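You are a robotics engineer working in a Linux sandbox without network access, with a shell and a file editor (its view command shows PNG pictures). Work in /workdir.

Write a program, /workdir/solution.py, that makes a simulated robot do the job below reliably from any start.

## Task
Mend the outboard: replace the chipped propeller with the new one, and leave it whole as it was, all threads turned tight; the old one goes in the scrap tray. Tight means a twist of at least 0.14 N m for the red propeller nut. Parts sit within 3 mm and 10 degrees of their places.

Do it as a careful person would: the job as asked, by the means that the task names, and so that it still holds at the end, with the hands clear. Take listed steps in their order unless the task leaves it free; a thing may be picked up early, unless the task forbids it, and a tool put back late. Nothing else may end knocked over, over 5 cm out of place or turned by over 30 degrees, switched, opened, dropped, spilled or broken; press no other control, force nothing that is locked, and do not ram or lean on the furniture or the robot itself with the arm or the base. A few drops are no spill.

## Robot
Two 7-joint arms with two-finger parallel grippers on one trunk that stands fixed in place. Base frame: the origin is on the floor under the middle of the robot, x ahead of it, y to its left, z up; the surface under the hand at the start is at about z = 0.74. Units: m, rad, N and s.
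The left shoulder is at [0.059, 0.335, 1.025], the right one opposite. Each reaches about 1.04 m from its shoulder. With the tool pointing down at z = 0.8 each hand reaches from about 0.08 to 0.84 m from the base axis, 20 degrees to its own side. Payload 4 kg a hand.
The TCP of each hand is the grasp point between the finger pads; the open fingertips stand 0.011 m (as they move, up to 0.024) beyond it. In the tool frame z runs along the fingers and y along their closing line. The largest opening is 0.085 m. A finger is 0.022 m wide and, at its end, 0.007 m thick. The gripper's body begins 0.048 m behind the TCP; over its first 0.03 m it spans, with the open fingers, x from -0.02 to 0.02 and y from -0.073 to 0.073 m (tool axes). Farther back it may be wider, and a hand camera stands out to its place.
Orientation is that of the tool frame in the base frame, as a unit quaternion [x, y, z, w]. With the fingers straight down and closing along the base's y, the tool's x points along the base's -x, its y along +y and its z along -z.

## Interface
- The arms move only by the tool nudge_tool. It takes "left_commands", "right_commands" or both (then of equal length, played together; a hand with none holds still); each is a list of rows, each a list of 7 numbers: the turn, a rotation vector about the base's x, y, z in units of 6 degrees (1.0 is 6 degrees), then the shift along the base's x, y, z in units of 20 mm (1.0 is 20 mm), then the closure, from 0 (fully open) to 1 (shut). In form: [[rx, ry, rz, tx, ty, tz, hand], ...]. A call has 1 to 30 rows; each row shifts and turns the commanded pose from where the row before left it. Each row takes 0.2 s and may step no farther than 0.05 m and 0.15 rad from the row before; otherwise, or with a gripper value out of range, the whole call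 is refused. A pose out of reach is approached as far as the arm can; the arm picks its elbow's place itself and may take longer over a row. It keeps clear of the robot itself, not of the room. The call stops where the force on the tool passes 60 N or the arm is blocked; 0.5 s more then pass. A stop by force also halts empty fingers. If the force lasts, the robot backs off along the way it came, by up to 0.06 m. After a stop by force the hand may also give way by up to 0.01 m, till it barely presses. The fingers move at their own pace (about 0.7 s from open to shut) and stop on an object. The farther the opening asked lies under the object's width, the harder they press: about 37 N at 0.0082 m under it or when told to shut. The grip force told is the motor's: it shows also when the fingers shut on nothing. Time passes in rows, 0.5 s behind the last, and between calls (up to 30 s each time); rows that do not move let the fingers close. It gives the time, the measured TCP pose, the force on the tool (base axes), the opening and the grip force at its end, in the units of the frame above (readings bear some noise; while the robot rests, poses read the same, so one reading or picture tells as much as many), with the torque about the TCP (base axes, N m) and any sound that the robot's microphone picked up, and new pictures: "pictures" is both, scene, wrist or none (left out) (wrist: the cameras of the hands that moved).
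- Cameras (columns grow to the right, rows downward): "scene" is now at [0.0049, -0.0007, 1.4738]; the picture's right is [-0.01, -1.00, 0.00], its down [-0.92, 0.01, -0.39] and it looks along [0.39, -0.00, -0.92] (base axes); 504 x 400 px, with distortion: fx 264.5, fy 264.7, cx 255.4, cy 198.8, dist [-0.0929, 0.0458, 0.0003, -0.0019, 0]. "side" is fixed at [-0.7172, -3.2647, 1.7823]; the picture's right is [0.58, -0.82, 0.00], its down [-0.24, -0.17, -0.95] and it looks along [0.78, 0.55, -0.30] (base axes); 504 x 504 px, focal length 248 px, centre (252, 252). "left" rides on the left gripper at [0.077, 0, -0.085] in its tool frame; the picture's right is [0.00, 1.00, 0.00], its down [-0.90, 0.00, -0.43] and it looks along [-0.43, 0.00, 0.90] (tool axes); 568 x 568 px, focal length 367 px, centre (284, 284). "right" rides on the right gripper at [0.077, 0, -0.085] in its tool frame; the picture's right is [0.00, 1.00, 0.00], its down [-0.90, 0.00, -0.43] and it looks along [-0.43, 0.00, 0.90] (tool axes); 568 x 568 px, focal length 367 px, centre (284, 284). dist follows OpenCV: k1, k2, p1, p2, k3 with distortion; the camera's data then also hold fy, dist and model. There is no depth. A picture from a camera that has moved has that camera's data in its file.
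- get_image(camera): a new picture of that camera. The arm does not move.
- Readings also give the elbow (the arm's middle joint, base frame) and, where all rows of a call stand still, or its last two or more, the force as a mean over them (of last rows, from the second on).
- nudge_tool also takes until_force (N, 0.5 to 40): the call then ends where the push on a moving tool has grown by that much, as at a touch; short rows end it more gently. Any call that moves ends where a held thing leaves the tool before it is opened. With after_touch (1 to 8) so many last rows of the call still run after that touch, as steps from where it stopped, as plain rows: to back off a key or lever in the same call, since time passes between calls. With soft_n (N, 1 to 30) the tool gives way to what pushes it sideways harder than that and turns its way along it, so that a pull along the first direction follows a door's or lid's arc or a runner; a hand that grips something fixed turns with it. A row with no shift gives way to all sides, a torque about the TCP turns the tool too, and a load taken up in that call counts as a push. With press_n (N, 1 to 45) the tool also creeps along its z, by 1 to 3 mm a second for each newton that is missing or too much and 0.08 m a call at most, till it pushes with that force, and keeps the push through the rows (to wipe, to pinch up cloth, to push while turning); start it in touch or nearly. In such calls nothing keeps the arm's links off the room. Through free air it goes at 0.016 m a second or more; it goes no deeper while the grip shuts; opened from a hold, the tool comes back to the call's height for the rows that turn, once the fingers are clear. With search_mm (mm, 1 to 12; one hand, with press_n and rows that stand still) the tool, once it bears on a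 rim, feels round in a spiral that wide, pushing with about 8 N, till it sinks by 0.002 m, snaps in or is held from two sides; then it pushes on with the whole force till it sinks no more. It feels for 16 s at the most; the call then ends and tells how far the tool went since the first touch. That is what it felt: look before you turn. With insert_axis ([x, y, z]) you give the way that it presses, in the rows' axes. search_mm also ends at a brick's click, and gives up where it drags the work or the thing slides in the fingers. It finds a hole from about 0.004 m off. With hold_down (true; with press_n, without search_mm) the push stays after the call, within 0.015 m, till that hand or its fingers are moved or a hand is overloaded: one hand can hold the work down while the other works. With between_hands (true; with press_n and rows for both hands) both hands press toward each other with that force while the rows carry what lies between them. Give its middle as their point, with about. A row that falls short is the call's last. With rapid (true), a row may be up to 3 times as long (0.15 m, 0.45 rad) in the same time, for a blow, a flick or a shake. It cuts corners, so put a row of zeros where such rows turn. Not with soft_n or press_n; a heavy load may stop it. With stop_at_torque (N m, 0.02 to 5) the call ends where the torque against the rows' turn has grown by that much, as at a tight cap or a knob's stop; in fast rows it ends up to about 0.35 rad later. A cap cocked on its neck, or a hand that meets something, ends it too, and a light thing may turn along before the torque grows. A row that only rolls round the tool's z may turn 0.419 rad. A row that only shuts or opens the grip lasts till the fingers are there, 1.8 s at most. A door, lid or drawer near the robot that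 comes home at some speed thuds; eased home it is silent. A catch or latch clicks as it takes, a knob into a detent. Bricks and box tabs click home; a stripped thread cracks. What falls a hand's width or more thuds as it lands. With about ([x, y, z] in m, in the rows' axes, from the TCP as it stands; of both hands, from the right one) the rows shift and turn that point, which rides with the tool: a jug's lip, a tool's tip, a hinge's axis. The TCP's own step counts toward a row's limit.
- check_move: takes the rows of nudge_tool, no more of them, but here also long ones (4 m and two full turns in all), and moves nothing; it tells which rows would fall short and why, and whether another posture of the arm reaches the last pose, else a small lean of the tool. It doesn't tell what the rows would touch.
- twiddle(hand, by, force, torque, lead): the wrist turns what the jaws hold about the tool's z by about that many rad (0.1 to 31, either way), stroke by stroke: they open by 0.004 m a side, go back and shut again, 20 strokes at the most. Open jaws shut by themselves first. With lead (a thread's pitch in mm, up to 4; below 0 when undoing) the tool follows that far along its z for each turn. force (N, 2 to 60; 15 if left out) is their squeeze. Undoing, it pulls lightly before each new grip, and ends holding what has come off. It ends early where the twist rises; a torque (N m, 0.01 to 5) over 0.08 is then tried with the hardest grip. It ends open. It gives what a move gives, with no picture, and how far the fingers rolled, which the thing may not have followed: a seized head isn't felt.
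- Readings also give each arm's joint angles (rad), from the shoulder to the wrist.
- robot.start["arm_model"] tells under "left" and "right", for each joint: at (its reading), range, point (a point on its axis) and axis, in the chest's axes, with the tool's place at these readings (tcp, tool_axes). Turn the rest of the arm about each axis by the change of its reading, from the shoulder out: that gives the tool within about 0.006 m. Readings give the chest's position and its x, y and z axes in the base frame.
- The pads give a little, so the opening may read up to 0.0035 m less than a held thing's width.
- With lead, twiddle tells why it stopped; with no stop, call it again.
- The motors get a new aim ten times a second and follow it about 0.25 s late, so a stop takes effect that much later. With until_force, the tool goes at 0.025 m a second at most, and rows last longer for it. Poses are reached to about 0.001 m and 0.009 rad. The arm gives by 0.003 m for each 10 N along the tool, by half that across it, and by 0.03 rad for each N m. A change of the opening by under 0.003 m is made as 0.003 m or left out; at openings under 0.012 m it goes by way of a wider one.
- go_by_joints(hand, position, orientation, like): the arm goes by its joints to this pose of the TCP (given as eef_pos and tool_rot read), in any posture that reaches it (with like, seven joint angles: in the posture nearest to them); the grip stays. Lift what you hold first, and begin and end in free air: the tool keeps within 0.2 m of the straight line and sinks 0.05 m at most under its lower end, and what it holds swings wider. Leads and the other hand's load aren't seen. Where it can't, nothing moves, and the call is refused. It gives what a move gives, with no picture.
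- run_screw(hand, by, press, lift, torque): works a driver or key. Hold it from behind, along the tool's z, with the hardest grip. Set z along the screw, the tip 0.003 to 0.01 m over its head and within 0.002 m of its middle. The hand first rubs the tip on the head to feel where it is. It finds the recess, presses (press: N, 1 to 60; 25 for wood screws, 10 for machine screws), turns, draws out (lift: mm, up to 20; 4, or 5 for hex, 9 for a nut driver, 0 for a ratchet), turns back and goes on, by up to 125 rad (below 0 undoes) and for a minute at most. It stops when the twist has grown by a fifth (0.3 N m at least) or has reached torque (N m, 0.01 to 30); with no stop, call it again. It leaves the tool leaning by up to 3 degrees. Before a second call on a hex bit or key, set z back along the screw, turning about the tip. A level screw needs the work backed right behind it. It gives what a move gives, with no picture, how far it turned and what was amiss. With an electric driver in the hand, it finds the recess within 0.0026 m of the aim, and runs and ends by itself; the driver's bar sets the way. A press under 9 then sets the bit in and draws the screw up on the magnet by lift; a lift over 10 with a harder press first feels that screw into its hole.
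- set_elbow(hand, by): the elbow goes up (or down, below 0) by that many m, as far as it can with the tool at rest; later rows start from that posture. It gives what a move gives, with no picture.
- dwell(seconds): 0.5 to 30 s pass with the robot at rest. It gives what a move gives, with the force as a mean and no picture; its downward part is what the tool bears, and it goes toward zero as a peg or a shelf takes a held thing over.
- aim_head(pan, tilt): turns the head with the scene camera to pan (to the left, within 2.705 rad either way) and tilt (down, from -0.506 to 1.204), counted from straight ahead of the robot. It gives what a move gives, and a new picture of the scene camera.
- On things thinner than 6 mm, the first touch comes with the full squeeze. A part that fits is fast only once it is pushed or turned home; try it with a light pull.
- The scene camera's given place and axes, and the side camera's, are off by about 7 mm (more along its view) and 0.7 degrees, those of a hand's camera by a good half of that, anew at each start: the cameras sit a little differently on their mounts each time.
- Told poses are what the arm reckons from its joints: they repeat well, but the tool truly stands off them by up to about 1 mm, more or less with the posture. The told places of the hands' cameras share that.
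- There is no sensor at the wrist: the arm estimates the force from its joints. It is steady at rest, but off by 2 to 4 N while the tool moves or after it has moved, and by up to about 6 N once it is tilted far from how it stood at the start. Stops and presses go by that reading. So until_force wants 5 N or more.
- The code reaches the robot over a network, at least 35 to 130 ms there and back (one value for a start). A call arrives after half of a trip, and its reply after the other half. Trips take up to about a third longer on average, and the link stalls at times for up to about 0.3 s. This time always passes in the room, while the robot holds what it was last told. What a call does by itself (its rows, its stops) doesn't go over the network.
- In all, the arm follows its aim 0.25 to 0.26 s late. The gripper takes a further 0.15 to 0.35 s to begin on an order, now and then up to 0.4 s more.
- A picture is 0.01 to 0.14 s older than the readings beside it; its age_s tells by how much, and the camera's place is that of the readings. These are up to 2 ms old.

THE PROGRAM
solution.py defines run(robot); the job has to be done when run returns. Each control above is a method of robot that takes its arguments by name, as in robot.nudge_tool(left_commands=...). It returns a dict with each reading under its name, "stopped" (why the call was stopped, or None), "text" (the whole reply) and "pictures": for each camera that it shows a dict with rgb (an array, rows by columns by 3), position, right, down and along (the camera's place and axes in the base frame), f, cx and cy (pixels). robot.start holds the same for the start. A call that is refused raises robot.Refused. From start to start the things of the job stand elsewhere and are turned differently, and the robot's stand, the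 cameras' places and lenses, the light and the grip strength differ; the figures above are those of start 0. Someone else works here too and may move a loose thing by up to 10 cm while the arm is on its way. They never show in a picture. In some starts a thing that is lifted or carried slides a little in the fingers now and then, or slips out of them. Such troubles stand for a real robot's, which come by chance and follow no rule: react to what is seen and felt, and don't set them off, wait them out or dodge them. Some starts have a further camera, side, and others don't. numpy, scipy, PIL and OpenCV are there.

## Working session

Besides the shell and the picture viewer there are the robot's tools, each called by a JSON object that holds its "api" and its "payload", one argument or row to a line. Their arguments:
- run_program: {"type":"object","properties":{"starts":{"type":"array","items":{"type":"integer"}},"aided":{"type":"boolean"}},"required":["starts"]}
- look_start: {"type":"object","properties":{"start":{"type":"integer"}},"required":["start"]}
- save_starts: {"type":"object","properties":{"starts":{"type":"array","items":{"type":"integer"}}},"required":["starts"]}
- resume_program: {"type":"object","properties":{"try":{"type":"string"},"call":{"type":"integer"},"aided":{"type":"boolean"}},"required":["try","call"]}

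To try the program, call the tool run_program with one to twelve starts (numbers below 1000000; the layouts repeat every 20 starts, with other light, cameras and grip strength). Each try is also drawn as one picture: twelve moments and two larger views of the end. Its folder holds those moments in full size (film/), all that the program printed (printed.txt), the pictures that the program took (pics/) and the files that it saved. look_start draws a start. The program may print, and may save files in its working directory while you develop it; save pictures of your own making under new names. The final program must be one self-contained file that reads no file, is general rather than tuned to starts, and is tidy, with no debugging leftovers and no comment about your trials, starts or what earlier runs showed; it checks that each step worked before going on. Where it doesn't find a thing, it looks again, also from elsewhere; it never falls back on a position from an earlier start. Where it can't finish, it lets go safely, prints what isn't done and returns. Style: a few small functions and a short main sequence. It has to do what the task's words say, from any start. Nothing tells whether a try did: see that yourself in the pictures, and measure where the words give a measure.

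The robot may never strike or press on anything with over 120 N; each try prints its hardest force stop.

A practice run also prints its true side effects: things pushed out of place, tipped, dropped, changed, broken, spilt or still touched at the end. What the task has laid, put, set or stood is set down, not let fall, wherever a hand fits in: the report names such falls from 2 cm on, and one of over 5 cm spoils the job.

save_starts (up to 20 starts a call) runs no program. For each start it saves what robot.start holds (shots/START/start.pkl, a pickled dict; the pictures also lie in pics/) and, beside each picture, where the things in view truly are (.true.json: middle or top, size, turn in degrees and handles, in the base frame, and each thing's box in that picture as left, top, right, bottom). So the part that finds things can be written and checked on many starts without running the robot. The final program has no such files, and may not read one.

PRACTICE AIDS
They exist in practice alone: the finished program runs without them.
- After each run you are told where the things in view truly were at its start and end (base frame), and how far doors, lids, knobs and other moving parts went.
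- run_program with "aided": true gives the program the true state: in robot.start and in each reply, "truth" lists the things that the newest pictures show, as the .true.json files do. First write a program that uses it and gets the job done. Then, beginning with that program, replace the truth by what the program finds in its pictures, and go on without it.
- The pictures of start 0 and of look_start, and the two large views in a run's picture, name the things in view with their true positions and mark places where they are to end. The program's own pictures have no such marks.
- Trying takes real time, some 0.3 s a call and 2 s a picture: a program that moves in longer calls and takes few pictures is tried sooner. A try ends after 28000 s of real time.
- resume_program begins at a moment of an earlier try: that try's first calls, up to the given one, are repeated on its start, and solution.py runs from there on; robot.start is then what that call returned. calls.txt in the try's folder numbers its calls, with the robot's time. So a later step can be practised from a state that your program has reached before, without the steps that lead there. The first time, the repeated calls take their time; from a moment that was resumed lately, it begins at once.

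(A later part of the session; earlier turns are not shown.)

View /workdir/m0.png

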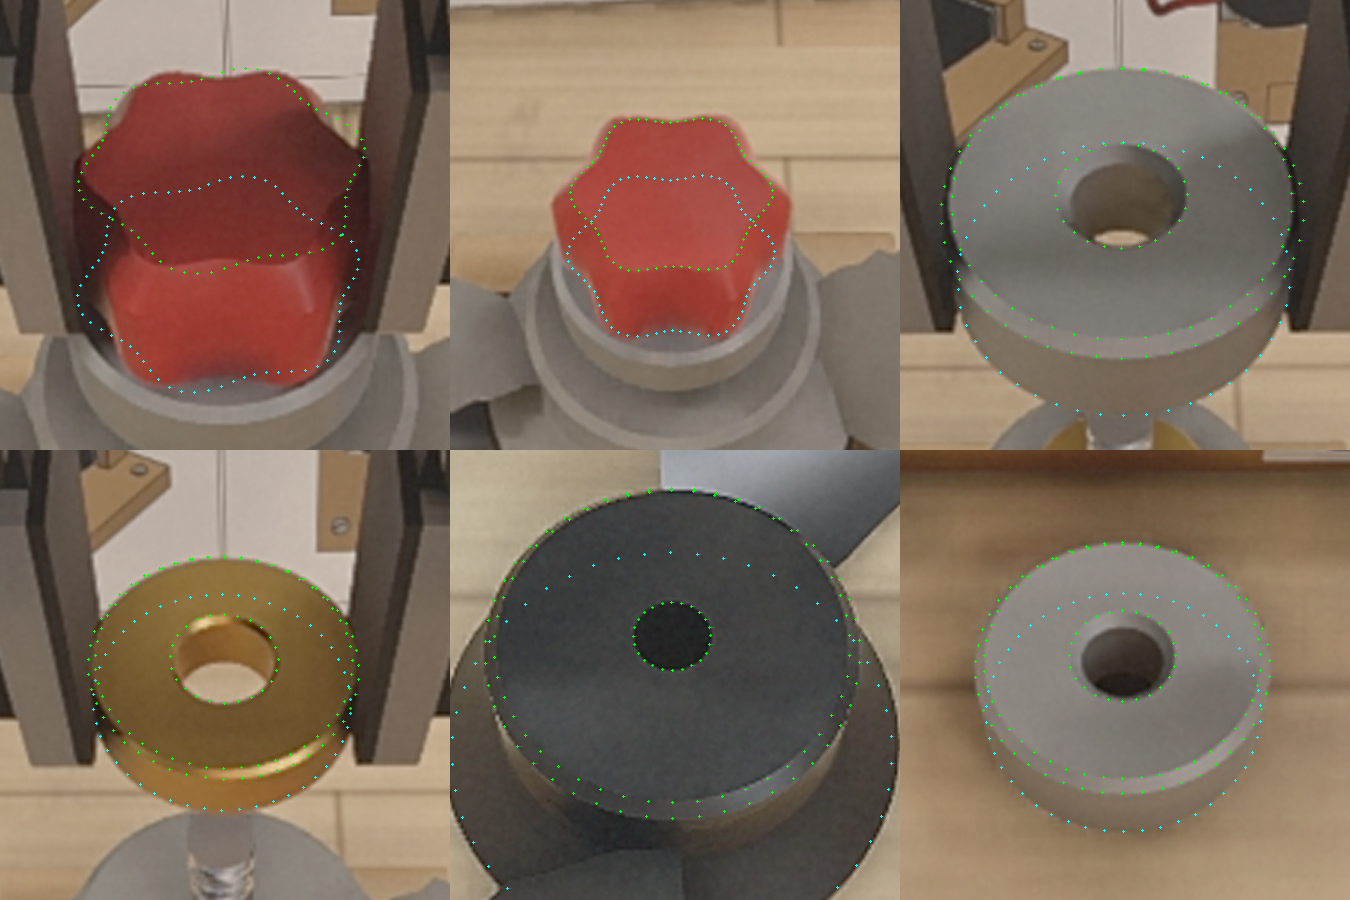

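```bash
cd /workdir/dev; cat > a_see.py <<'EOF'
"""Replace the outboard's chipped propeller.

The right hand strips the shaft, parks the small parts on the bench and scraps the old
propeller; the left hand fits the new one; the right hand builds the stack up again.
A pose is [x, y, z, yaw, pitch, roll] of the middle of a part's underside.
"""
from collections import namedtuple

import cv2
import numpy as np
from scipy.optimize import least_squares
from scipy.spatial.transform import Rotation as Rot

BENCH = 0.74
TRAY_FLOOR = BENCH + 0.003
SHAFT_TIP = BENCH + 0.154
CARRY = SHAFT_TIP + 0.015       # height of a carried part's underside
CORD_END = 1.41                 # a pull cord hangs down to here, beside the left arm
PITCH_MM = 1.5
QUARTER = np.pi / 2
UP = np.array([0.0, 0.0, 1.0])


class Trouble(Exception):
    """A step did not work and cannot be made up for."""


# ---------------------------------------------------------------- the parts

def loop(points, near_only=False):
    """An edge as rows of point, tangent, and whether only its side toward the camera shows."""
    tangents = np.roll(points, -1, 0) - np.roll(points, 1, 0)
    tangents /= np.linalg.norm(tangents, axis=1)[:, None]
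    return np.c_[points, tangents, np.full(len(points), near_only)]


def ring(radius, z, near_only=False, lobes=0.0, n=48):
    a = np.linspace(0, 2 * np.pi, n, endpoint=False)
    r = radius - lobes * np.cos(6 * a)
    return loop(np.c_[r * np.cos(a), r * np.sin(a), np.full(n, z)], near_only)


# seat: height of the underside on the shaft; hold: height of the TCP over the underside.
Part = namedtuple("Part", "name width height seat hold rims")
NUT = Part("nut", 0.0315, 0.019, BENCH + 0.144, 0.027, np.vstack([
    ring(0.0146, 0.019, lobes=0.0011, n=72), ring(0.0162, 0.001, True, lobes=0.0013, n=72)]))
ANODE = Part("anode", 0.0372, 0.014, BENCH + 0.130, 0.025, np.vstack([
    ring(0.0173, 0.014), ring(0.0186, 0.0127), ring(0.0186, 0.0013, True), ring(0.0067, 0.014, n=24)]))
WASHER = Part("washer", 0.0293, 0.008, BENCH + 0.122, 0.025, np.vstack([
    ring(0.0138, 0.008), ring(0.0146, 0.0072), ring(0.0146, 0.0008, True), ring(0.0058, 0.008, n=24)]))
NEW = Part("new propeller", 0.0513, 0.034, BENCH + 0.088, 0.040, np.vstack([
    ring(0.0242, 0.034), ring(0.0257, 0.0325), ring(0.036, 0.0, True), ring(0.0053, 0.034, n=24)]))
OLD = NEW._replace(name="chipped propeller")


# ---------------------------------------------------------------- cameras

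def corrected(pic, fix):
    """The picture with its camera shifted and turned by the error of its mount."""
    axes = np.array([pic["right"], pic["down"], pic["along"]]).T
    right, down, along = (axes @ Rot.from_rotvec(fix[3:]).as_matrix()).T
    return dict(pic, position=pic["position"] + axes @ fix[:3], right=right, down=down, along=along)


def project(pic, points):
    d = np.asarray(points) - pic["position"]
    depth = np.maximum(d @ pic["along"], 1e-3)
    x, y = d @ pic["right"] / depth, d @ pic["down"] / depth
    if "dist" in pic:
        k1, k2, p1, p2, k3 = pic["dist"]
        r = x * x + y * y
        gain = 1 + k1 * r + k2 * r ** 2 + k3 * r ** 3
        x, y = (x * gain + 2 * p1 * x * y + p2 * (r + 2 * x * x),
                y * gain + 2 * p2 * x * y + p1 * (r + 2 * y * y))
    return np.stack([pic["f"] * x + pic["cx"], pic.get("fy", pic["f"]) * y + pic["cy"]], -1)


def on_plane(pic, pixel, z):
    lens = np.array([[pic["f"], 0, pic["cx"]], [0, pic.get("fy", pic["f"]), pic["cy"]], [0, 0, 1]])
    dist = np.array(pic.get("dist", np.zeros(5)), float)
    x, y = cv2.undistortPoints(np.array([[pixel]], float), lens, dist)[0, 0]
    ray = x * pic["right"] + y * pic["down"] + pic["along"]
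    return pic["position"] + ray * (z - pic["position"][2]) / ray[2]


def sample(image, pixels):
    return cv2.remap(image, pixels.astype(np.float32), None, cv2.INTER_LINEAR)


def calibrate(sightings, guess):
    """From (picture, pixel) sightings of one point of known height: the mount's error and the point."""
    def misses(v):
        seen = [project(corrected(pic, v[:6]), [*v[6:], guess[2]]) - pixel for pic, pixel in sightings]
        return np.r_[np.ravel(seen) / 0.3, v[:6] / [0.005, 0.005, 0.009, 0.009, 0.009, 0.009]]
    best = least_squares(misses, np.r_[np.zeros(6), guess[:2]], x_scale=0.01)
    print('   cal', (best.x[:6] * 1000).round(1), best.x[6:].round(4), (best.fun[:-6] * 0.3).round(1))  #DEV
    return best.x[:6], best.x[6:], 0.3 * np.abs(best.fun[:-6]).max()


# ---------------------------------------------------------------- finding things

def edges(pic, blur):
    """The structure tensor of the picture's colour edges."""
    light = cv2.GaussianBlur(np.log(pic["rgb"].astype(np.float32) + 25), (0, 0), blur)
    gy, gx = np.gradient(light * blur, axis=(0, 1))
    return np.dstack([(gx * gx).sum(2), (gx * gy).sum(2), (gy * gy).sum(2)])


def placed(rims, poses):
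    turn = Rot.from_euler("ZYX", poses[:, 3:]).as_matrix().transpose(0, 2, 1)
    return rims[:, :3] @ turn + poses[:, None, :3], rims[:, 3:6] @ turn


def match(pic, tensor, rims, poses):
    """For each pose, from 0 to 1, how well the rims lie on edges of the picture."""
    points, tangents = placed(rims, poses)
    pixels = project(pic, points)
    run = project(pic, points + 0.0005 * tangents) - pixels
    tx, ty = np.moveaxis(run / (np.linalg.norm(run, axis=-1, keepdims=True) + 1e-9), -1, 0)
    xx, xy, yy = np.moveaxis(sample(tensor, pixels), -1, 0)
    across = np.clip(xx * ty * ty - 2 * xy * tx * ty + yy * tx * tx, 0, None)
    strength = np.clip(np.sqrt(across) - np.sqrt(np.clip(xx + yy - across, 0, None)), 0, None)
    out, view = (points - poses[:, None, :3])[..., :2], (pic["position"] - points)[..., :2]
    facing = (out * view).sum(-1) / (np.linalg.norm(out, axis=-1) * np.linalg.norm(view, axis=-1) + 1e-9)
    weight = np.where(rims[:, 6], np.clip(3 * facing - 1, 0, 1), 1)
    return (weight * strength / (strength + 0.08)).sum(1) / weight.sum(1)


def refine(pic, rims, pose, spread):
    """The pose near the given one that matches best, and its match."""
    rng = np.random.default_rng(0)
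    cov = np.diag(np.square(spread))
    for blur in (2.0, 1.3, 0.9):
        tensor = edges(pic, blur)
        for _ in range(6):
            poses = rng.multivariate_normal(pose, cov, 400, check_valid="ignore")
            scores = match(pic, tensor, rims, poses)
            best = poses[np.argsort(scores)[-40:]]
            pose, cov = best.mean(0), 0.25 * cov + np.cov(best.T)
    return pose, scores.max()


def red_spots(pic, z):
    """The middles of the red patches that have about the nut's size, were they at this height."""
    r, g, b = cv2.GaussianBlur(pic["rgb"].astype(np.float32), (0, 0), 0.7).transpose(2, 0, 1)
    red = ((r > 1.7 * g + 4) & (g - b < 0.25 * (r - b))).astype(np.uint8)
    red = cv2.morphologyEx(red, cv2.MORPH_OPEN, np.ones((3, 3)))
    spots = []
    for contour in cv2.findContours(red, cv2.RETR_EXTERNAL, cv2.CHAIN_APPROX_NONE)[0]:
        m = cv2.moments(cv2.convexHull(contour))
        if m["m00"] > 20:
            spot = on_plane(pic, (m["m10"] / m["m00"], m["m01"] / m["m00"]), z)
            ray = spot - pic["position"]
            depth = ray @ pic["along"]
            size = (2 * np.sqrt(m["m00"] / np.pi) + 1) / pic["f"] * np.sqrt(abs(depth) ** 3 / np.linalg.norm(ray))
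            if depth > 0 and 0.026 < size < 0.045:
                spots.append(spot)
    return spots


def cord_line(pic):
    """The upright plane through the camera and the tan cord as (normal, offset), if it shows."""
    bearings = np.arctan2(pic["along"][1], pic["along"][0]) + np.radians(np.arange(-46, 46, 0.1))
    b, rise = np.meshgrid(bearings, np.radians(np.arange(36)))
    rays = np.stack([np.cos(b), np.sin(b), np.tan(rise)], -1)
    rgb = sample(pic["rgb"].astype(np.float32), project(pic, pic["position"] + rays))
    warm = np.median(rgb[..., 0] - rgb[..., 2], axis=0)
    ridge = warm[25:-25] - np.maximum(warm[:-50], warm[50:])
    k = np.argmax(ridge)
    if ridge[k] < 12:
        return None
    weights = np.clip((warm[k:k + 51] - warm[k + 25]) / ridge[k] + 0.7, 0, 0.4)
    bearing = np.average(bearings[k:k + 51], weights=weights)
    normal = np.array([-np.sin(bearing), np.cos(bearing)])
    return np.r_[normal, normal @ pic["position"][:2]]


def survey(robot):
    """With the head camera: its mount's error, the nut on the outboard, and the cord (or None)."""
    def views(*aims):
        return [robot.aim_head(pan=pan, tilt=tilt)["pictures"]["scene"] for pan, tilt in aims]
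    z = NUT.seat + NUT.height / 2
    pics = [robot.start["pictures"]["scene"]] + views((-0.75, 1.0), (0.0, 0.5), (0.75, 1.0))
    spots = [(pic, spot) for pic in pics for spot in red_spots(pic, z) if abs(spot[1]) < 0.4 and 0.25 < spot[0] < 0.85]
    groups = [[(pic, spot) for pic, spot in spots if np.linalg.norm(spot - other) < 0.045] for _, other in spots]
    groups = [group for group in groups if len(group) > 1]
    if not groups:
        raise Trouble("the red nut is nowhere to be seen")
    nearest = min(groups, key=lambda group: np.mean([spot[0] for _, spot in group]) - 0.01 * len(group))
    fix, nut, _ = calibrate([(pic, project(pic, spot)) for pic, spot in nearest], nearest[0][1])
    lines = [cord_line(corrected(pic, fix)) for pic in views((1.5, 0.0), (1.1, 0.0), (0.7, 0.0), (0.3, 0.0))]
    lines = np.array([line for line in lines if line is not None])
    cord = np.linalg.lstsq(lines[:, :2], lines[:, 2], rcond=None)[0] if len(lines) > 1 else None
    robot.aim_head(pan=0.0, tilt=1.0)
    print('   nut', nut, 'cord', None if cord is None else (cord - nut).round(3))  #DEV
    return fix, nut, cord

EOF
cat > b_move.py <<'EOF'

# ---------------------------------------------------------------- moving

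def upright(yaw):
    """Fingers straight down; at yaw 0 they close along y."""
    return Rot.from_euler("z", yaw) * Rot.from_quat([0, 1, 0, 0])


def wrapped(angle, period):
    return (angle + period / 2) % period - period / 2


class Hand:
    """One arm with its camera. Its wrist turns freely toward yaws of the sign of `side`."""

    def __init__(self, robot, name):
        self.robot, self.name = robot, name
        self.side = 1 if name == "left" else -1
        self.state = robot.start
        self.opening = 0.085
        self.fix = np.zeros(6)
        self.shaft = None

    def read(self, key):
        return np.array(self.state[f"{self.name}_{key}"])

    @property
    def pos(self):
        return self.read("eef_pos")

    @property
    def rot(self):
        return Rot.from_quat(self.read("tool_rot"))

    def yaw_of(self, rot):
        x = rot.apply([-1, 0, 0])
        return wrapped(np.arctan2(x[1], x[0]) - self.side * 2.0, 2 * np.pi) + self.side * 2.0

    def look(self):
        self.state = self.robot.get_image(camera=self.name)
        return corrected(self.state["pictures"][self.name], self.fix)

    def play(self, turn, shift, shares, **options):
        """Turn and shift the tool, each row making its share of the way. Tells why it stopped."""
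        closure = float(np.clip(1 - self.opening / 0.085, 0, 1))
        whole = np.r_[np.divide(turn, np.radians(6)), np.divide(shift, 0.02)]
        rows = [[*(share * whole).tolist(), closure] for share in shares]
        for k in range(0, len(rows), 30):
            self.state = self.robot.nudge_tool(**{f"{self.name}_commands": rows[k:k + 30]}, **options)
            if self.state["stopped"]:
                return self.state["stopped"]
        return None

    def glide(self, pos, rot, step=0.035, **options):
        shift = pos - self.pos
        about = self.yaw_of(rot) - self.yaw_of(self.rot)
        turn = about * UP + (Rot.from_rotvec(-about * UP) * rot * self.rot.inv()).as_rotvec()
        n = int(1.3 * max(np.linalg.norm(shift) / step, np.linalg.norm(turn) / 0.14)) + 1
        pace = np.minimum(1.0, 1.4 * np.sin(np.pi * (np.arange(n) + 0.5) / n))
        return self.play(turn, shift, [*(pace / pace.sum()), 0], **options)

    def go(self, pos, rot=None, within=0.004, step=0.035):
        """Move in free air, and correct what is left over until the TCP is within so much."""
        rot = upright(self.yaw_of(self.rot)) if rot is None else rot
        for _ in range(5):
            stopped = self.glide(pos, rot, step)
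            miss = max(np.linalg.norm(pos - self.pos), 0.06 * (rot * self.rot.inv()).magnitude())
            if stopped or miss < within:
                break
        if miss > 0.01:
            raise Trouble(f"the {self.name} hand did not get to {np.round(pos, 3)}: {stopped}")

    def lower(self, z, force=6):
        """Go straight down to this height; true if something is met on the way."""
        n = min(30, int(abs(self.pos[2] - z) / 0.002) + 1)
        return bool(self.play(np.zeros(3), (z - self.pos[2]) * UP, [1 / n] * n, until_force=force))

    def rise(self, z, step=0.02):
        if z > self.pos[2]:
            self.glide(np.r_[self.pos[:2], z], self.rot, step)

    def grip(self, opening):
        self.opening = opening
        self.play(np.zeros(3), np.zeros(3), [0])

    def holds(self, part):
        return self.opening == 0 and abs(self.read("grip_width") - part.width) < 0.006

    def rest(self):
        self.rise(0.96)
        self.go(np.array([0.42, self.shaft[1] + self.side * 0.35, 0.99]), upright(self.side * 0.5))


def posture(start, tcp, yaw, elbow, near):
    """The left arm's joint angles that put the upright tool and the elbow at these places."""
    model = start["arm_model"]["left"]

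    def misses(q):
        turn, shift, joints = np.eye(3), np.array(start["chest position"]), []
        for angle, at, point, axis in zip(q, model["at"], model["point"], model["axis"]):
            joints.append(turn @ point + shift)
            turn = turn @ Rot.from_rotvec((angle - at) * np.array(axis)).as_matrix()
            shift = joints[-1] - turn @ point
        axes = turn @ np.transpose(model["tool_axes"]) - upright(yaw).as_matrix()
        return np.r_[turn @ model["tcp"] + shift - tcp, 0.3 * axes.ravel(), 0.05 * (joints[3] - elbow), 0.001 * (q - near)]
    low, high = [-1.7, 0.03, -3, 0.1, -3, -2, -3], [1.7, 2.1, 3, 2.5, 3, 2, 3]
    return least_squares(misses, np.clip(near, low, high), bounds=(low, high)).x


def duck(left, cord):
    """Swing the left elbow away from the cord, stretch the arm and pass it under the cord's end."""
    start = left.robot.start
    shoulder, elbow, wrist = (np.array(start["arm_model"]["left"]["point"]) + start["chest position"])[[1, 3, 5]]
    upper, fore, hand = np.linalg.norm(elbow - shoulder), np.linalg.norm(wrist - elbow), wrist - left.pos

    def elbow_circle(wrist):
        span = np.linalg.norm(wrist - shoulder)
        along = (wrist - shoulder) / span
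        outward = np.cross(UP, along) / np.linalg.norm(along[:2])
        reach = (upper ** 2 - fore ** 2 + span ** 2) / (2 * span)
        return shoulder + reach * along, np.sqrt(upper ** 2 - reach ** 2) * np.array([np.cross(along, outward), outward])
    centre, (top, outward) = elbow_circle(wrist)
    swing = np.arctan2((elbow - centre) @ outward, (elbow - centre) @ top)
    away = 1 if cord is None else -np.sign((cord - elbow[:2]) @ outward[:2])
    stretched = [shoulder[0] + 0.61, shoulder[1] - 0.08, CORD_END - 0.04]
    keys = [[*wrist, swing], [*wrist[:2], min(wrist[2], CORD_END - 0.05), 0.7 * away],
            [*stretched, 0.9 * away], [*stretched, 1.1], [0.45, 0.36, CORD_END - 0.11, 1.2]]
    vias = np.concatenate([np.linspace(a, b, n + 1)[1:] for a, b, n in zip(keys, keys[1:], (4, 2, 2, 1))])
    for k, (*wrist, swing) in enumerate(vias):
        centre, axes = elbow_circle(np.array(wrist))
        tcp, yaw = wrist - hand, min(0.3 * (k + 1), 0.9)
        q = posture(start, tcp, yaw, centre + [np.cos(swing), np.sin(swing)] @ axes, left.read("joint angles"))
        left.state = left.robot.go_by_joints(hand="left", position=tcp.tolist(),
                                             orientation=upright(yaw).as_quat().tolist(), like=q.tolist())
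        print('   want', q.round(2), 'got', left.read('joint angles'), left.read('elbow'))  #DEV
        if left.state["stopped"]:
            raise Trouble(f"the left arm did not get past the cord: {left.state['stopped']}")

EOF
cat > z_log.py <<'EOF'

import sys as _sys, json as _json
class _Log:
    def __init__(s, robot):
        s._r = robot; s.start = robot.start; s.Refused = robot.Refused; s.n = 0
    def __getattr__(s, name):
        f = getattr(s._r, name)
        def call(**kw):
            r = f(**kw); s.n += 1
            h = kw.get('hand') or kw.get('camera') or ('left' if 'left_commands' in kw else 'right')
            if h == 'scene' or name == 'aim_head': print(f'#{s.n}', name, kw); return r
            o = {k: v for k, v in kw.items() if k not in ('left_commands', 'right_commands', 'hand', 'like', 'position', 'orientation', 'camera')}
            e = (Rot.from_quat(r[h + '_tool_rot']) * Rot.from_quat([0, 1, 0, 0]).inv()).as_euler('ZYX', degrees=True).round(1)
            if name == 'get_image':
                T = [(t['name'].split()[-2][:4] + t['name'].split()[-1][:3], t['centre'], t['yaw'], t['tilt']) for t in r.get('truth', []) if 'centre' in t and 'leaflet' not in t['name'] and any(w in t['name'] for w in ('prop', 'anode', 'washer', 'tray'))]
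                print(f'#{s.n} look {h[0]}', r['pictures'][h]['position'].tolist(), 'TRUTH', _json.dumps(T))
            else:
                x = [l for l in r['text'].split('\n') if ':' not in l[:34] and 'joints allow' not in l or l.startswith(('sound', 'heard', 'hardest', 'fingers', 'strokes', 'search'))]
                print(f'#{s.n} t{r["clock"]:.0f}', name[:7], h[0], o or '', r[h + '_eef_pos'], e, 'F', r[h + '_wrist_force'], 'w', r[h + '_grip_width'], r[h + '_gripper_force'], 'E', r[h + '_elbow'][2], ('STOP ' + r['stopped'][:110]) if r['stopped'] else '', [l[:150] for l in x if l != r['stopped']] or '')
            return r
        return call
_run = run
def run(robot):
    out = _sys.stdout
    np.set_printoptions(suppress=True, linewidth=200)
    with open('log.txt', 'w') as f:
        _sys.stdout = f
        try:
            _run(_Log(robot))
        except Exception:
            import traceback; traceback.print_exc(file=f)
        finally:
            _sys.stdout = out
    L = open('log.txt').read().split('\n')
    print('\n'.join(l[:160] for l in L if l and (l[0] not in '# ' or l.startswith('  File')))[-700:])
EOF
cat > c_job.py <<'EOF'

def true_pose(r, name):
    for t in r['truth']:
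        if name in t['name'] and 'centre' in t and not (name == 'new propeller' and 'nut' in t['name']):
            return np.array([*t['centre'][:2], t['foot_top_z'][0], np.radians(t['yaw']), 0, 0])

def find_shaft(hand, guess):
    sightings = []
    for back, z, yaw in ((0.03, 0.98, 0), (0.03, 0.98, 1), (0, 0.92, 1), (0, 0.92, 0.5), (0, 0.92, 0)):
        hand.go(np.array([guess[0] - back, guess[1], z]), upright(hand.side * yaw * QUARTER))
        pic = hand.look()
        spot = min(red_spots(pic, NUT.seat + NUT.height / 2), key=lambda s: np.linalg.norm(s[:2] - guess))
        sightings.append((pic, project(pic, spot)))
    hand.fix, hand.shaft, miss = calibrate(sightings, np.r_[guess, NUT.seat + NUT.height / 2])

def in_hand(hand, part):
    pic = hand.look()
    guess = np.r_[hand.pos - part.hold * UP, hand.yaw_of(hand.rot), 0, 0]
    pose, score = refine(pic, part.rims, guess, [0.002, 0.002, 0.002, 0, 0.02, 0.02])
    print('   held', part.name, (hand.rot.inv().apply(pose[:3] - hand.pos) * 1000).round(1), np.degrees(pose[3:]).round(1), round(score, 2))
    return pose

def take(hand, part, pose, yaw):
    hand.opening = part.width + 0.022
    hand.go(np.r_[pose[:2], max(pose[2] + part.hold + 0.03, 0)], upright(yaw), within=0.0006)
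    hand.look()
    hand.lower(pose[2] + part.hold)
    hand.grip(0)
    in_hand(hand, part)
    hand.rise(CARRY + part.hold, step=0.008 if pose[2] > 0.8 else 0.02)
    in_hand(hand, part)

def put(hand, part, xy, z, yaw):
    hand.go(np.r_[xy, CARRY + part.hold], upright(yaw))
    in_hand(hand, part)
    hand.go(np.r_[xy, z + part.hold + 0.015])
    in_hand(hand, part)
    hand.lower(z + part.hold - 0.01)
    hand.grip(part.width + 0.02)
    hand.rise(0.95)
    hand.look()

def fetch(hand, part, xy):
    hand.go(np.r_[xy, 0.95], upright(0))
    hand.look()
    pose = true_pose(hand.state, part.name)
    yaw = wrapped(pose[3] - 1.2, np.pi) + 1.2 if part is NEW else 0
    hand.go(np.r_[pose[:2], 0.86], upright(yaw))
    pic = hand.look()
    pose = true_pose(hand.state, part.name)
    seen, score = refine(pic, part.rims, np.r_[pose[:3], pose[3] + QUARTER, 0, 0], [0.002, 0.002, 0.001, 0, 0, 0])
    print('   seen', ((seen - pose)[:3] * 1000).round(1), round(score, 2))
    take(hand, part, np.r_[pose[:2] if part is NUT else seen[:2], BENCH], yaw)

def fit(hand, part, yaw):
    hand.go(np.r_[hand.shaft, CARRY + part.hold], upright(yaw))
    hand.go(np.r_[hand.shaft, SHAFT_TIP + 0.005 + part.hold], upright(yaw))
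    pose = in_hand(hand, part)
    if part is NUT: pose[:2] = hand.pos[:2]
    hand.go(hand.pos + np.r_[hand.shaft - pose[:2], -0.002], upright(yaw), within=0.0003)
    hand.lower(part.seat + part.hold - 0.004)
    print('   above seat', hand.pos[2] - part.hold - part.seat)
    in_hand(hand, part)

def run(robot):
    left, right = Hand(robot, "left"), Hand(robot, "right")
    head, nut, cord = survey(robot)
    right.go(np.array([0.42, nut[1] - 0.35, 1.08]), upright(-0.5))
    duck(left, cord)
    find_shaft(left, nut); left.rest()
    find_shaft(right, nut)
    S = right.shaft
    right.opening = 0.05
    right.go(np.r_[S, 0.935], upright(0), within=0.0005); right.lower(NUT.seat + NUT.hold); right.grip(0)
    for _ in range(4):
        right.state = robot.twiddle(hand='right', by=-25, force=30, lead=-PITCH_MM, torque=0.6)
        if right.state['stopped']: break
    right.rise(CARRY + NUT.hold, 0.008); in_hand(right, NUT)
    spots = {NUT.name: S + [-0.125, -0.13], ANODE.name: S + [-0.125, -0.22], WASHER.name: S + [-0.125, -0.31]}
    put(right, NUT, spots['nut'], BENCH, 0)
    for part in (ANODE, WASHER):
        right.go(np.r_[S, 0.95], upright(0))
        if part is ANODE:
            for y in (-QUARTER, -QUARTER / 2, 0):
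                right.go(np.r_[S, 0.925], upright(y)); right.look()
        take(right, part, np.r_[S, part.seat], 0)
        put(right, part, spots[part.name], BENCH, 0)
    right.go(np.r_[S, 0.95], upright(-QUARTER))
    take(right, OLD, np.r_[S, OLD.seat], -QUARTER)
    put(right, OLD, S + [0, -0.262], TRAY_FLOOR, -QUARTER)
    right.rest()
    fetch(left, NEW, S + [0.03, 0.25])
    fit(left, NEW, QUARTER)
    left.grip(0.072); left.rise(0.95); left.look(); left.rest()
    for part in (WASHER, ANODE):
        fetch(right, part, spots[part.name])
        fit(right, part, 0)
        right.grip(part.width + 0.015); right.rise(0.95); right.look()
    fetch(right, NUT, spots['nut'])
    fit(right, NUT, 0)
    for _ in range(4):
        right.state = robot.twiddle(hand='right', by=25, force=20, lead=PITCH_MM, torque=0.25)
        right.look()
        if right.state['stopped'] or right.pos[2] < NUT.seat + NUT.hold + 0.001: break
    right.opening = 0.06
    right.rise(0.95); right.look(); right.rest()
EOF
cat a_see.py b_move.py c_job.py z_log.py > ../solution.py
```

```text
(no output)
```

{"api": "run_program", "payload": {
  "starts": [6],
  "aided": true
}}

```text
start 6: the program ran to its end; ended at 42 s after 20 calls; force stops 0; side effects: none; picture: runs/009_start6/film.png
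truly, at the start (base frame, m): new propeller middle [0.549, 0.299, 0.757], turned -121.0 degrees; brass thrust washer middle [0.423, -0.005, 0.866], turned -90.0 degrees; zinc anode middle [0.423, -0.005, 0.877], turned -90.0 degrees; red propeller nut middle [0.423, -0.005, 0.893], turned -90.0 degrees; chipped propeller middle [0.423, -0.005, 0.845], turned -90.0 degrees; scrap tray top [0.423, -0.267, 0.743], turned 90.0 degrees
truly, at the end (base frame, m): new propeller middle [0.549, 0.299, 0.757], turned -121.0 degrees; zinc anode middle [0.423, -0.005, 0.877], turned -90.0 degrees; red propeller nut middle [0.423, -0.005, 0.893], turned -90.0 degrees; chipped propeller middle [0.423, -0.005, 0.845], turned -90.0 degrees; scrap tray top [0.423, -0.267, 0.743], turned 90.0 degrees; electric outboard leaflet middle [0.612, -0.083, 0.873], turned -90.0 degrees; scrap tray middle [0.423, -0.267, 0.755], turned -90.0 degrees; remote receiver middle [0.563, -0.57, 0.752], turned 0.0 degrees
Traceback (most recent call last):
  File "solution.py", line 470, in run
  File "solution.py", line 405, in run
  File "solution.py", line 346, in find_shaft
  File "solution.py", line 237, in look
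  File "solution.py", line 454, in call
KeyError: 'left_tool_rot'
```

```bash
cd /workdir/dev; wc -l *.py; cat a_see.py
```

```text
  197 a_see.py
  138 b_move.py
   50 base.py
  106 c_job.py
   28 cord.py
   62 duck.py
   18 e1.py
    3 e2.py
   15 e3.py
    9 e4.py
   30 e5.py
    3 e6.py
   76 fit.py
   28 geo.py
   44 headcal.py
   19 mont.py
   22 ortho.py
   32 rope.py
   35 z_log.py
  915 total
"""Replace the outboard's chipped propeller.

The right hand strips the shaft, parks the small parts on the bench and scraps the old
propeller; the left hand fits the new one; the right hand builds the stack up again.
A pose is [x, y, z, yaw, pitch, roll] of the middle of a part's underside.
"""
from collections import namedtuple

import cv2
import numpy as np
from scipy.optimize import least_squares
from scipy.spatial.transform import Rotation as Rot

BENCH = 0.74
TRAY_FLOOR = BENCH + 0.003
SHAFT_TIP = BENCH + 0.154
CARRY = SHAFT_TIP + 0.015       # height of a carried part's underside
CORD_END = 1.41                 # a pull cord hangs down to here, beside the left arm
PITCH_MM = 1.5
QUARTER = np.pi / 2
UP = np.array([0.0, 0.0, 1.0])


class Trouble(Exception):
    """A step did not work and cannot be made up for."""


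# ---------------------------------------------------------------- the parts

def loop(points, near_only=False):
    """An edge as rows of point, tangent, and whether only its side toward the camera shows."""
    tangents = np.roll(points, -1, 0) - np.roll(points, 1, 0)
    tangents /= np.linalg.norm(tangents, axis=1)[:, None]
    return np.c_[points, tangents, np.full(len(points), near_only)]


def ring(radius, z, near_only=False, lobes=0.0, n=48):
    a = np.linspace(0, 2 * np.pi, n, endpoint=False)
    r = radius - lobes * np.cos(6 * a)
    return loop(np.c_[r * np.cos(a), r * np.sin(a), np.full(n, z)], near_only)


# seat: height of the underside on the shaft; hold: height of the TCP over the underside.
Part = namedtuple("Part", "name width height seat hold rims")
NUT = Part("nut", 0.0315, 0.019, BENCH + 0.144, 0.027, np.vstack([
    ring(0.0146, 0.019, lobes=0.0011, n=72), ring(0.0162, 0.001, True, lobes=0.0013, n=72)]))
ANODE = Part("anode", 0.0372, 0.014, BENCH + 0.130, 0.025, np.vstack([
    ring(0.0173, 0.014), ring(0.0186, 0.0127), ring(0.0186, 0.0013, True), ring(0.0067, 0.014, n=24)]))
WASHER = Part("washer", 0.0293, 0.008, BENCH + 0.122, 0.025, np.vstack([
    ring(0.0138, 0.008), ring(0.0146, 0.0072), ring(0.0146, 0.0008, True), ring(0.0058, 0.008, n=24)]))
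NEW = Part("new propeller", 0.0513, 0.034, BENCH + 0.088, 0.040, np.vstack([
    ring(0.0242, 0.034), ring(0.0257, 0.0325), ring(0.036, 0.0, True), ring(0.0053, 0.034, n=24)]))
OLD = NEW._replace(name="chipped propeller")


# ---------------------------------------------------------------- cameras

def corrected(pic, fix):
    """The picture with its camera shifted and turned by the error of its mount."""
    axes = np.array([pic["right"], pic["down"], pic["along"]]).T
    right, down, along = (axes @ Rot.from_rotvec(fix[3:]).as_matrix()).T
    return dict(pic, position=pic["position"] + axes @ fix[:3], right=right, down=down, along=along)


def project(pic, points):
    d = np.asarray(points) - pic["position"]
    depth = np.maximum(d @ pic["along"], 1e-3)
    x, y = d @ pic["right"] / depth, d @ pic["down"] / depth
    if "dist" in pic:
        k1, k2, p1, p2, k3 = pic["dist"]
        r = x * x + y * y
        gain = 1 + k1 * r + k2 * r ** 2 + k3 * r ** 3
        x, y = (x * gain + 2 * p1 * x * y + p2 * (r + 2 * x * x),
                y * gain + 2 * p2 * x * y + p1 * (r + 2 * y * y))
    return np.stack([pic["f"] * x + pic["cx"], pic.get("fy", pic["f"]) * y + pic["cy"]], -1)


def on_plane(pic, pixel, z):
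    lens = np.array([[pic["f"], 0, pic["cx"]], [0, pic.get("fy", pic["f"]), pic["cy"]], [0, 0, 1]])
    dist = np.array(pic.get("dist", np.zeros(5)), float)
    x, y = cv2.undistortPoints(np.array([[pixel]], float), lens, dist)[0, 0]
    ray = x * pic["right"] + y * pic["down"] + pic["along"]
    return pic["position"] + ray * (z - pic["position"][2]) / ray[2]


def sample(image, pixels):
    return cv2.remap(image, pixels.astype(np.float32), None, cv2.INTER_LINEAR)


def calibrate(sightings, guess):
    """From (picture, pixel) sightings of one point of known height: the mount's error and the point."""
    def misses(v):
        seen = [project(corrected(pic, v[:6]), [*v[6:], guess[2]]) - pixel for pic, pixel in sightings]
        return np.r_[np.ravel(seen) / 0.3, v[:6] / [0.005, 0.005, 0.009, 0.009, 0.009, 0.009]]
    best = least_squares(misses, np.r_[np.zeros(6), guess[:2]], x_scale=0.01)
    print('   cal', (best.x[:6] * 1000).round(1), best.x[6:].round(4), (best.fun[:-6] * 0.3).round(1))  #DEV
    return best.x[:6], best.x[6:], 0.3 * np.abs(best.fun[:-6]).max()


# ---------------------------------------------------------------- finding things

def edges(pic, blur):
    """The structure tensor of the picture's colour edges."""
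    light = cv2.GaussianBlur(np.log(pic["rgb"].astype(np.float32) + 25), (0, 0), blur)
    gy, gx = np.gradient(light * blur, axis=(0, 1))
    return np.dstack([(gx * gx).sum(2), (gx * gy).sum(2), (gy * gy).sum(2)])


def placed(rims, poses):
    turn = Rot.from_euler("ZYX", poses[:, 3:]).as_matrix().transpose(0, 2, 1)
    return rims[:, :3] @ turn + poses[:, None, :3], rims[:, 3:6] @ turn


def match(pic, tensor, rims, poses):
    """For each pose, from 0 to 1, how well the rims lie on edges of the picture."""
    points, tangents = placed(rims, poses)
    pixels = project(pic, points)
    run = project(pic, points + 0.0005 * tangents) - pixels
    tx, ty = np.moveaxis(run / (np.linalg.norm(run, axis=-1, keepdims=True) + 1e-9), -1, 0)
    xx, xy, yy = np.moveaxis(sample(tensor, pixels), -1, 0)
    across = np.clip(xx * ty * ty - 2 * xy * tx * ty + yy * tx * tx, 0, None)
    strength = np.clip(np.sqrt(across) - np.sqrt(np.clip(xx + yy - across, 0, None)), 0, None)
    out, view = (points - poses[:, None, :3])[..., :2], (pic["position"] - points)[..., :2]
    facing = (out * view).sum(-1) / (np.linalg.norm(out, axis=-1) * np.linalg.norm(view, axis=-1) + 1e-9)
    weight = np.where(rims[:, 6], np.clip(3 * facing - 1, 0, 1), 1)
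    return (weight * strength / (strength + 0.08)).sum(1) / weight.sum(1)


def refine(pic, rims, pose, spread):
    """The pose near the given one that matches best, and its match."""
    rng = np.random.default_rng(0)
    cov = np.diag(np.square(spread))
    for blur in (2.0, 1.3, 0.9):
        tensor = edges(pic, blur)
        for _ in range(6):
            poses = rng.multivariate_normal(pose, cov, 400, check_valid="ignore")
            scores = match(pic, tensor, rims, poses)
            best = poses[np.argsort(scores)[-40:]]
            pose, cov = best.mean(0), 0.25 * cov + np.cov(best.T)
    return pose, scores.max()


def red_spots(pic, z):
    """The middles of the red patches that have about the nut's size, were they at this height."""
    r, g, b = cv2.GaussianBlur(pic["rgb"].astype(np.float32), (0, 0), 0.7).transpose(2, 0, 1)
    red = ((r > 1.7 * g + 4) & (g - b < 0.25 * (r - b))).astype(np.uint8)
    red = cv2.morphologyEx(red, cv2.MORPH_OPEN, np.ones((3, 3)))
    spots = []
    for contour in cv2.findContours(red, cv2.RETR_EXTERNAL, cv2.CHAIN_APPROX_NONE)[0]:
        m = cv2.moments(cv2.convexHull(contour))
        if m["m00"] > 20:
            spot = on_plane(pic, (m["m10"] / m["m00"], m["m01"] / m["m00"]), z)
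            ray = spot - pic["position"]
            depth = ray @ pic["along"]
            size = (2 * np.sqrt(m["m00"] / np.pi) + 1) / pic["f"] * np.sqrt(abs(depth) ** 3 / np.linalg.norm(ray))
            if depth > 0 and 0.026 < size < 0.045:
                spots.append(spot)
    return spots


def cord_line(pic):
    """The upright plane through the camera and the tan cord as (normal, offset), if it shows."""
    bearings = np.arctan2(pic["along"][1], pic["along"][0]) + np.radians(np.arange(-46, 46, 0.1))
    b, rise = np.meshgrid(bearings, np.radians(np.arange(36)))
    rays = np.stack([np.cos(b), np.sin(b), np.tan(rise)], -1)
    rgb = sample(pic["rgb"].astype(np.float32), project(pic, pic["position"] + rays))
    warm = np.median(rgb[..., 0] - rgb[..., 2], axis=0)
    ridge = warm[25:-25] - np.maximum(warm[:-50], warm[50:])
    k = np.argmax(ridge)
    if ridge[k] < 12:
        return None
    weights = np.clip((warm[k:k + 51] - warm[k + 25]) / ridge[k] + 0.7, 0, 0.4)
    bearing = np.average(bearings[k:k + 51], weights=weights)
    normal = np.array([-np.sin(bearing), np.cos(bearing)])
    return np.r_[normal, normal @ pic["position"][:2]]


def survey(robot):
    """With the head camera: its mount's error, the nut on the outboard, and the cord (or None)."""
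    def views(*aims):
        return [robot.aim_head(pan=pan, tilt=tilt)["pictures"]["scene"] for pan, tilt in aims]
    z = NUT.seat + NUT.height / 2
    pics = [robot.start["pictures"]["scene"]] + views((-0.75, 1.0), (0.0, 0.5), (0.75, 1.0))
    spots = [(pic, spot) for pic in pics for spot in red_spots(pic, z) if abs(spot[1]) < 0.4 and 0.25 < spot[0] < 0.85]
    groups = [[(pic, spot) for pic, spot in spots if np.linalg.norm(spot - other) < 0.045] for _, other in spots]
    groups = [group for group in groups if len(group) > 1]
    if not groups:
        raise Trouble("the red nut is nowhere to be seen")
    nearest = min(groups, key=lambda group: np.mean([spot[0] for _, spot in group]) - 0.01 * len(group))
    fix, nut, _ = calibrate([(pic, project(pic, spot)) for pic, spot in nearest], nearest[0][1])
    lines = [cord_line(corrected(pic, fix)) for pic in views((1.5, 0.0), (1.1, 0.0), (0.7, 0.0), (0.3, 0.0))]
    lines = np.array([line for line in lines if line is not None])
    cord = np.linalg.lstsq(lines[:, :2], lines[:, 2], rcond=None)[0] if len(lines) > 1 else None
    robot.aim_head(pan=0.0, tilt=1.0)
    print('   nut', nut, 'cord', None if cord is None else (cord - nut).round(3))  #DEV
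    return fix, nut, cord
```

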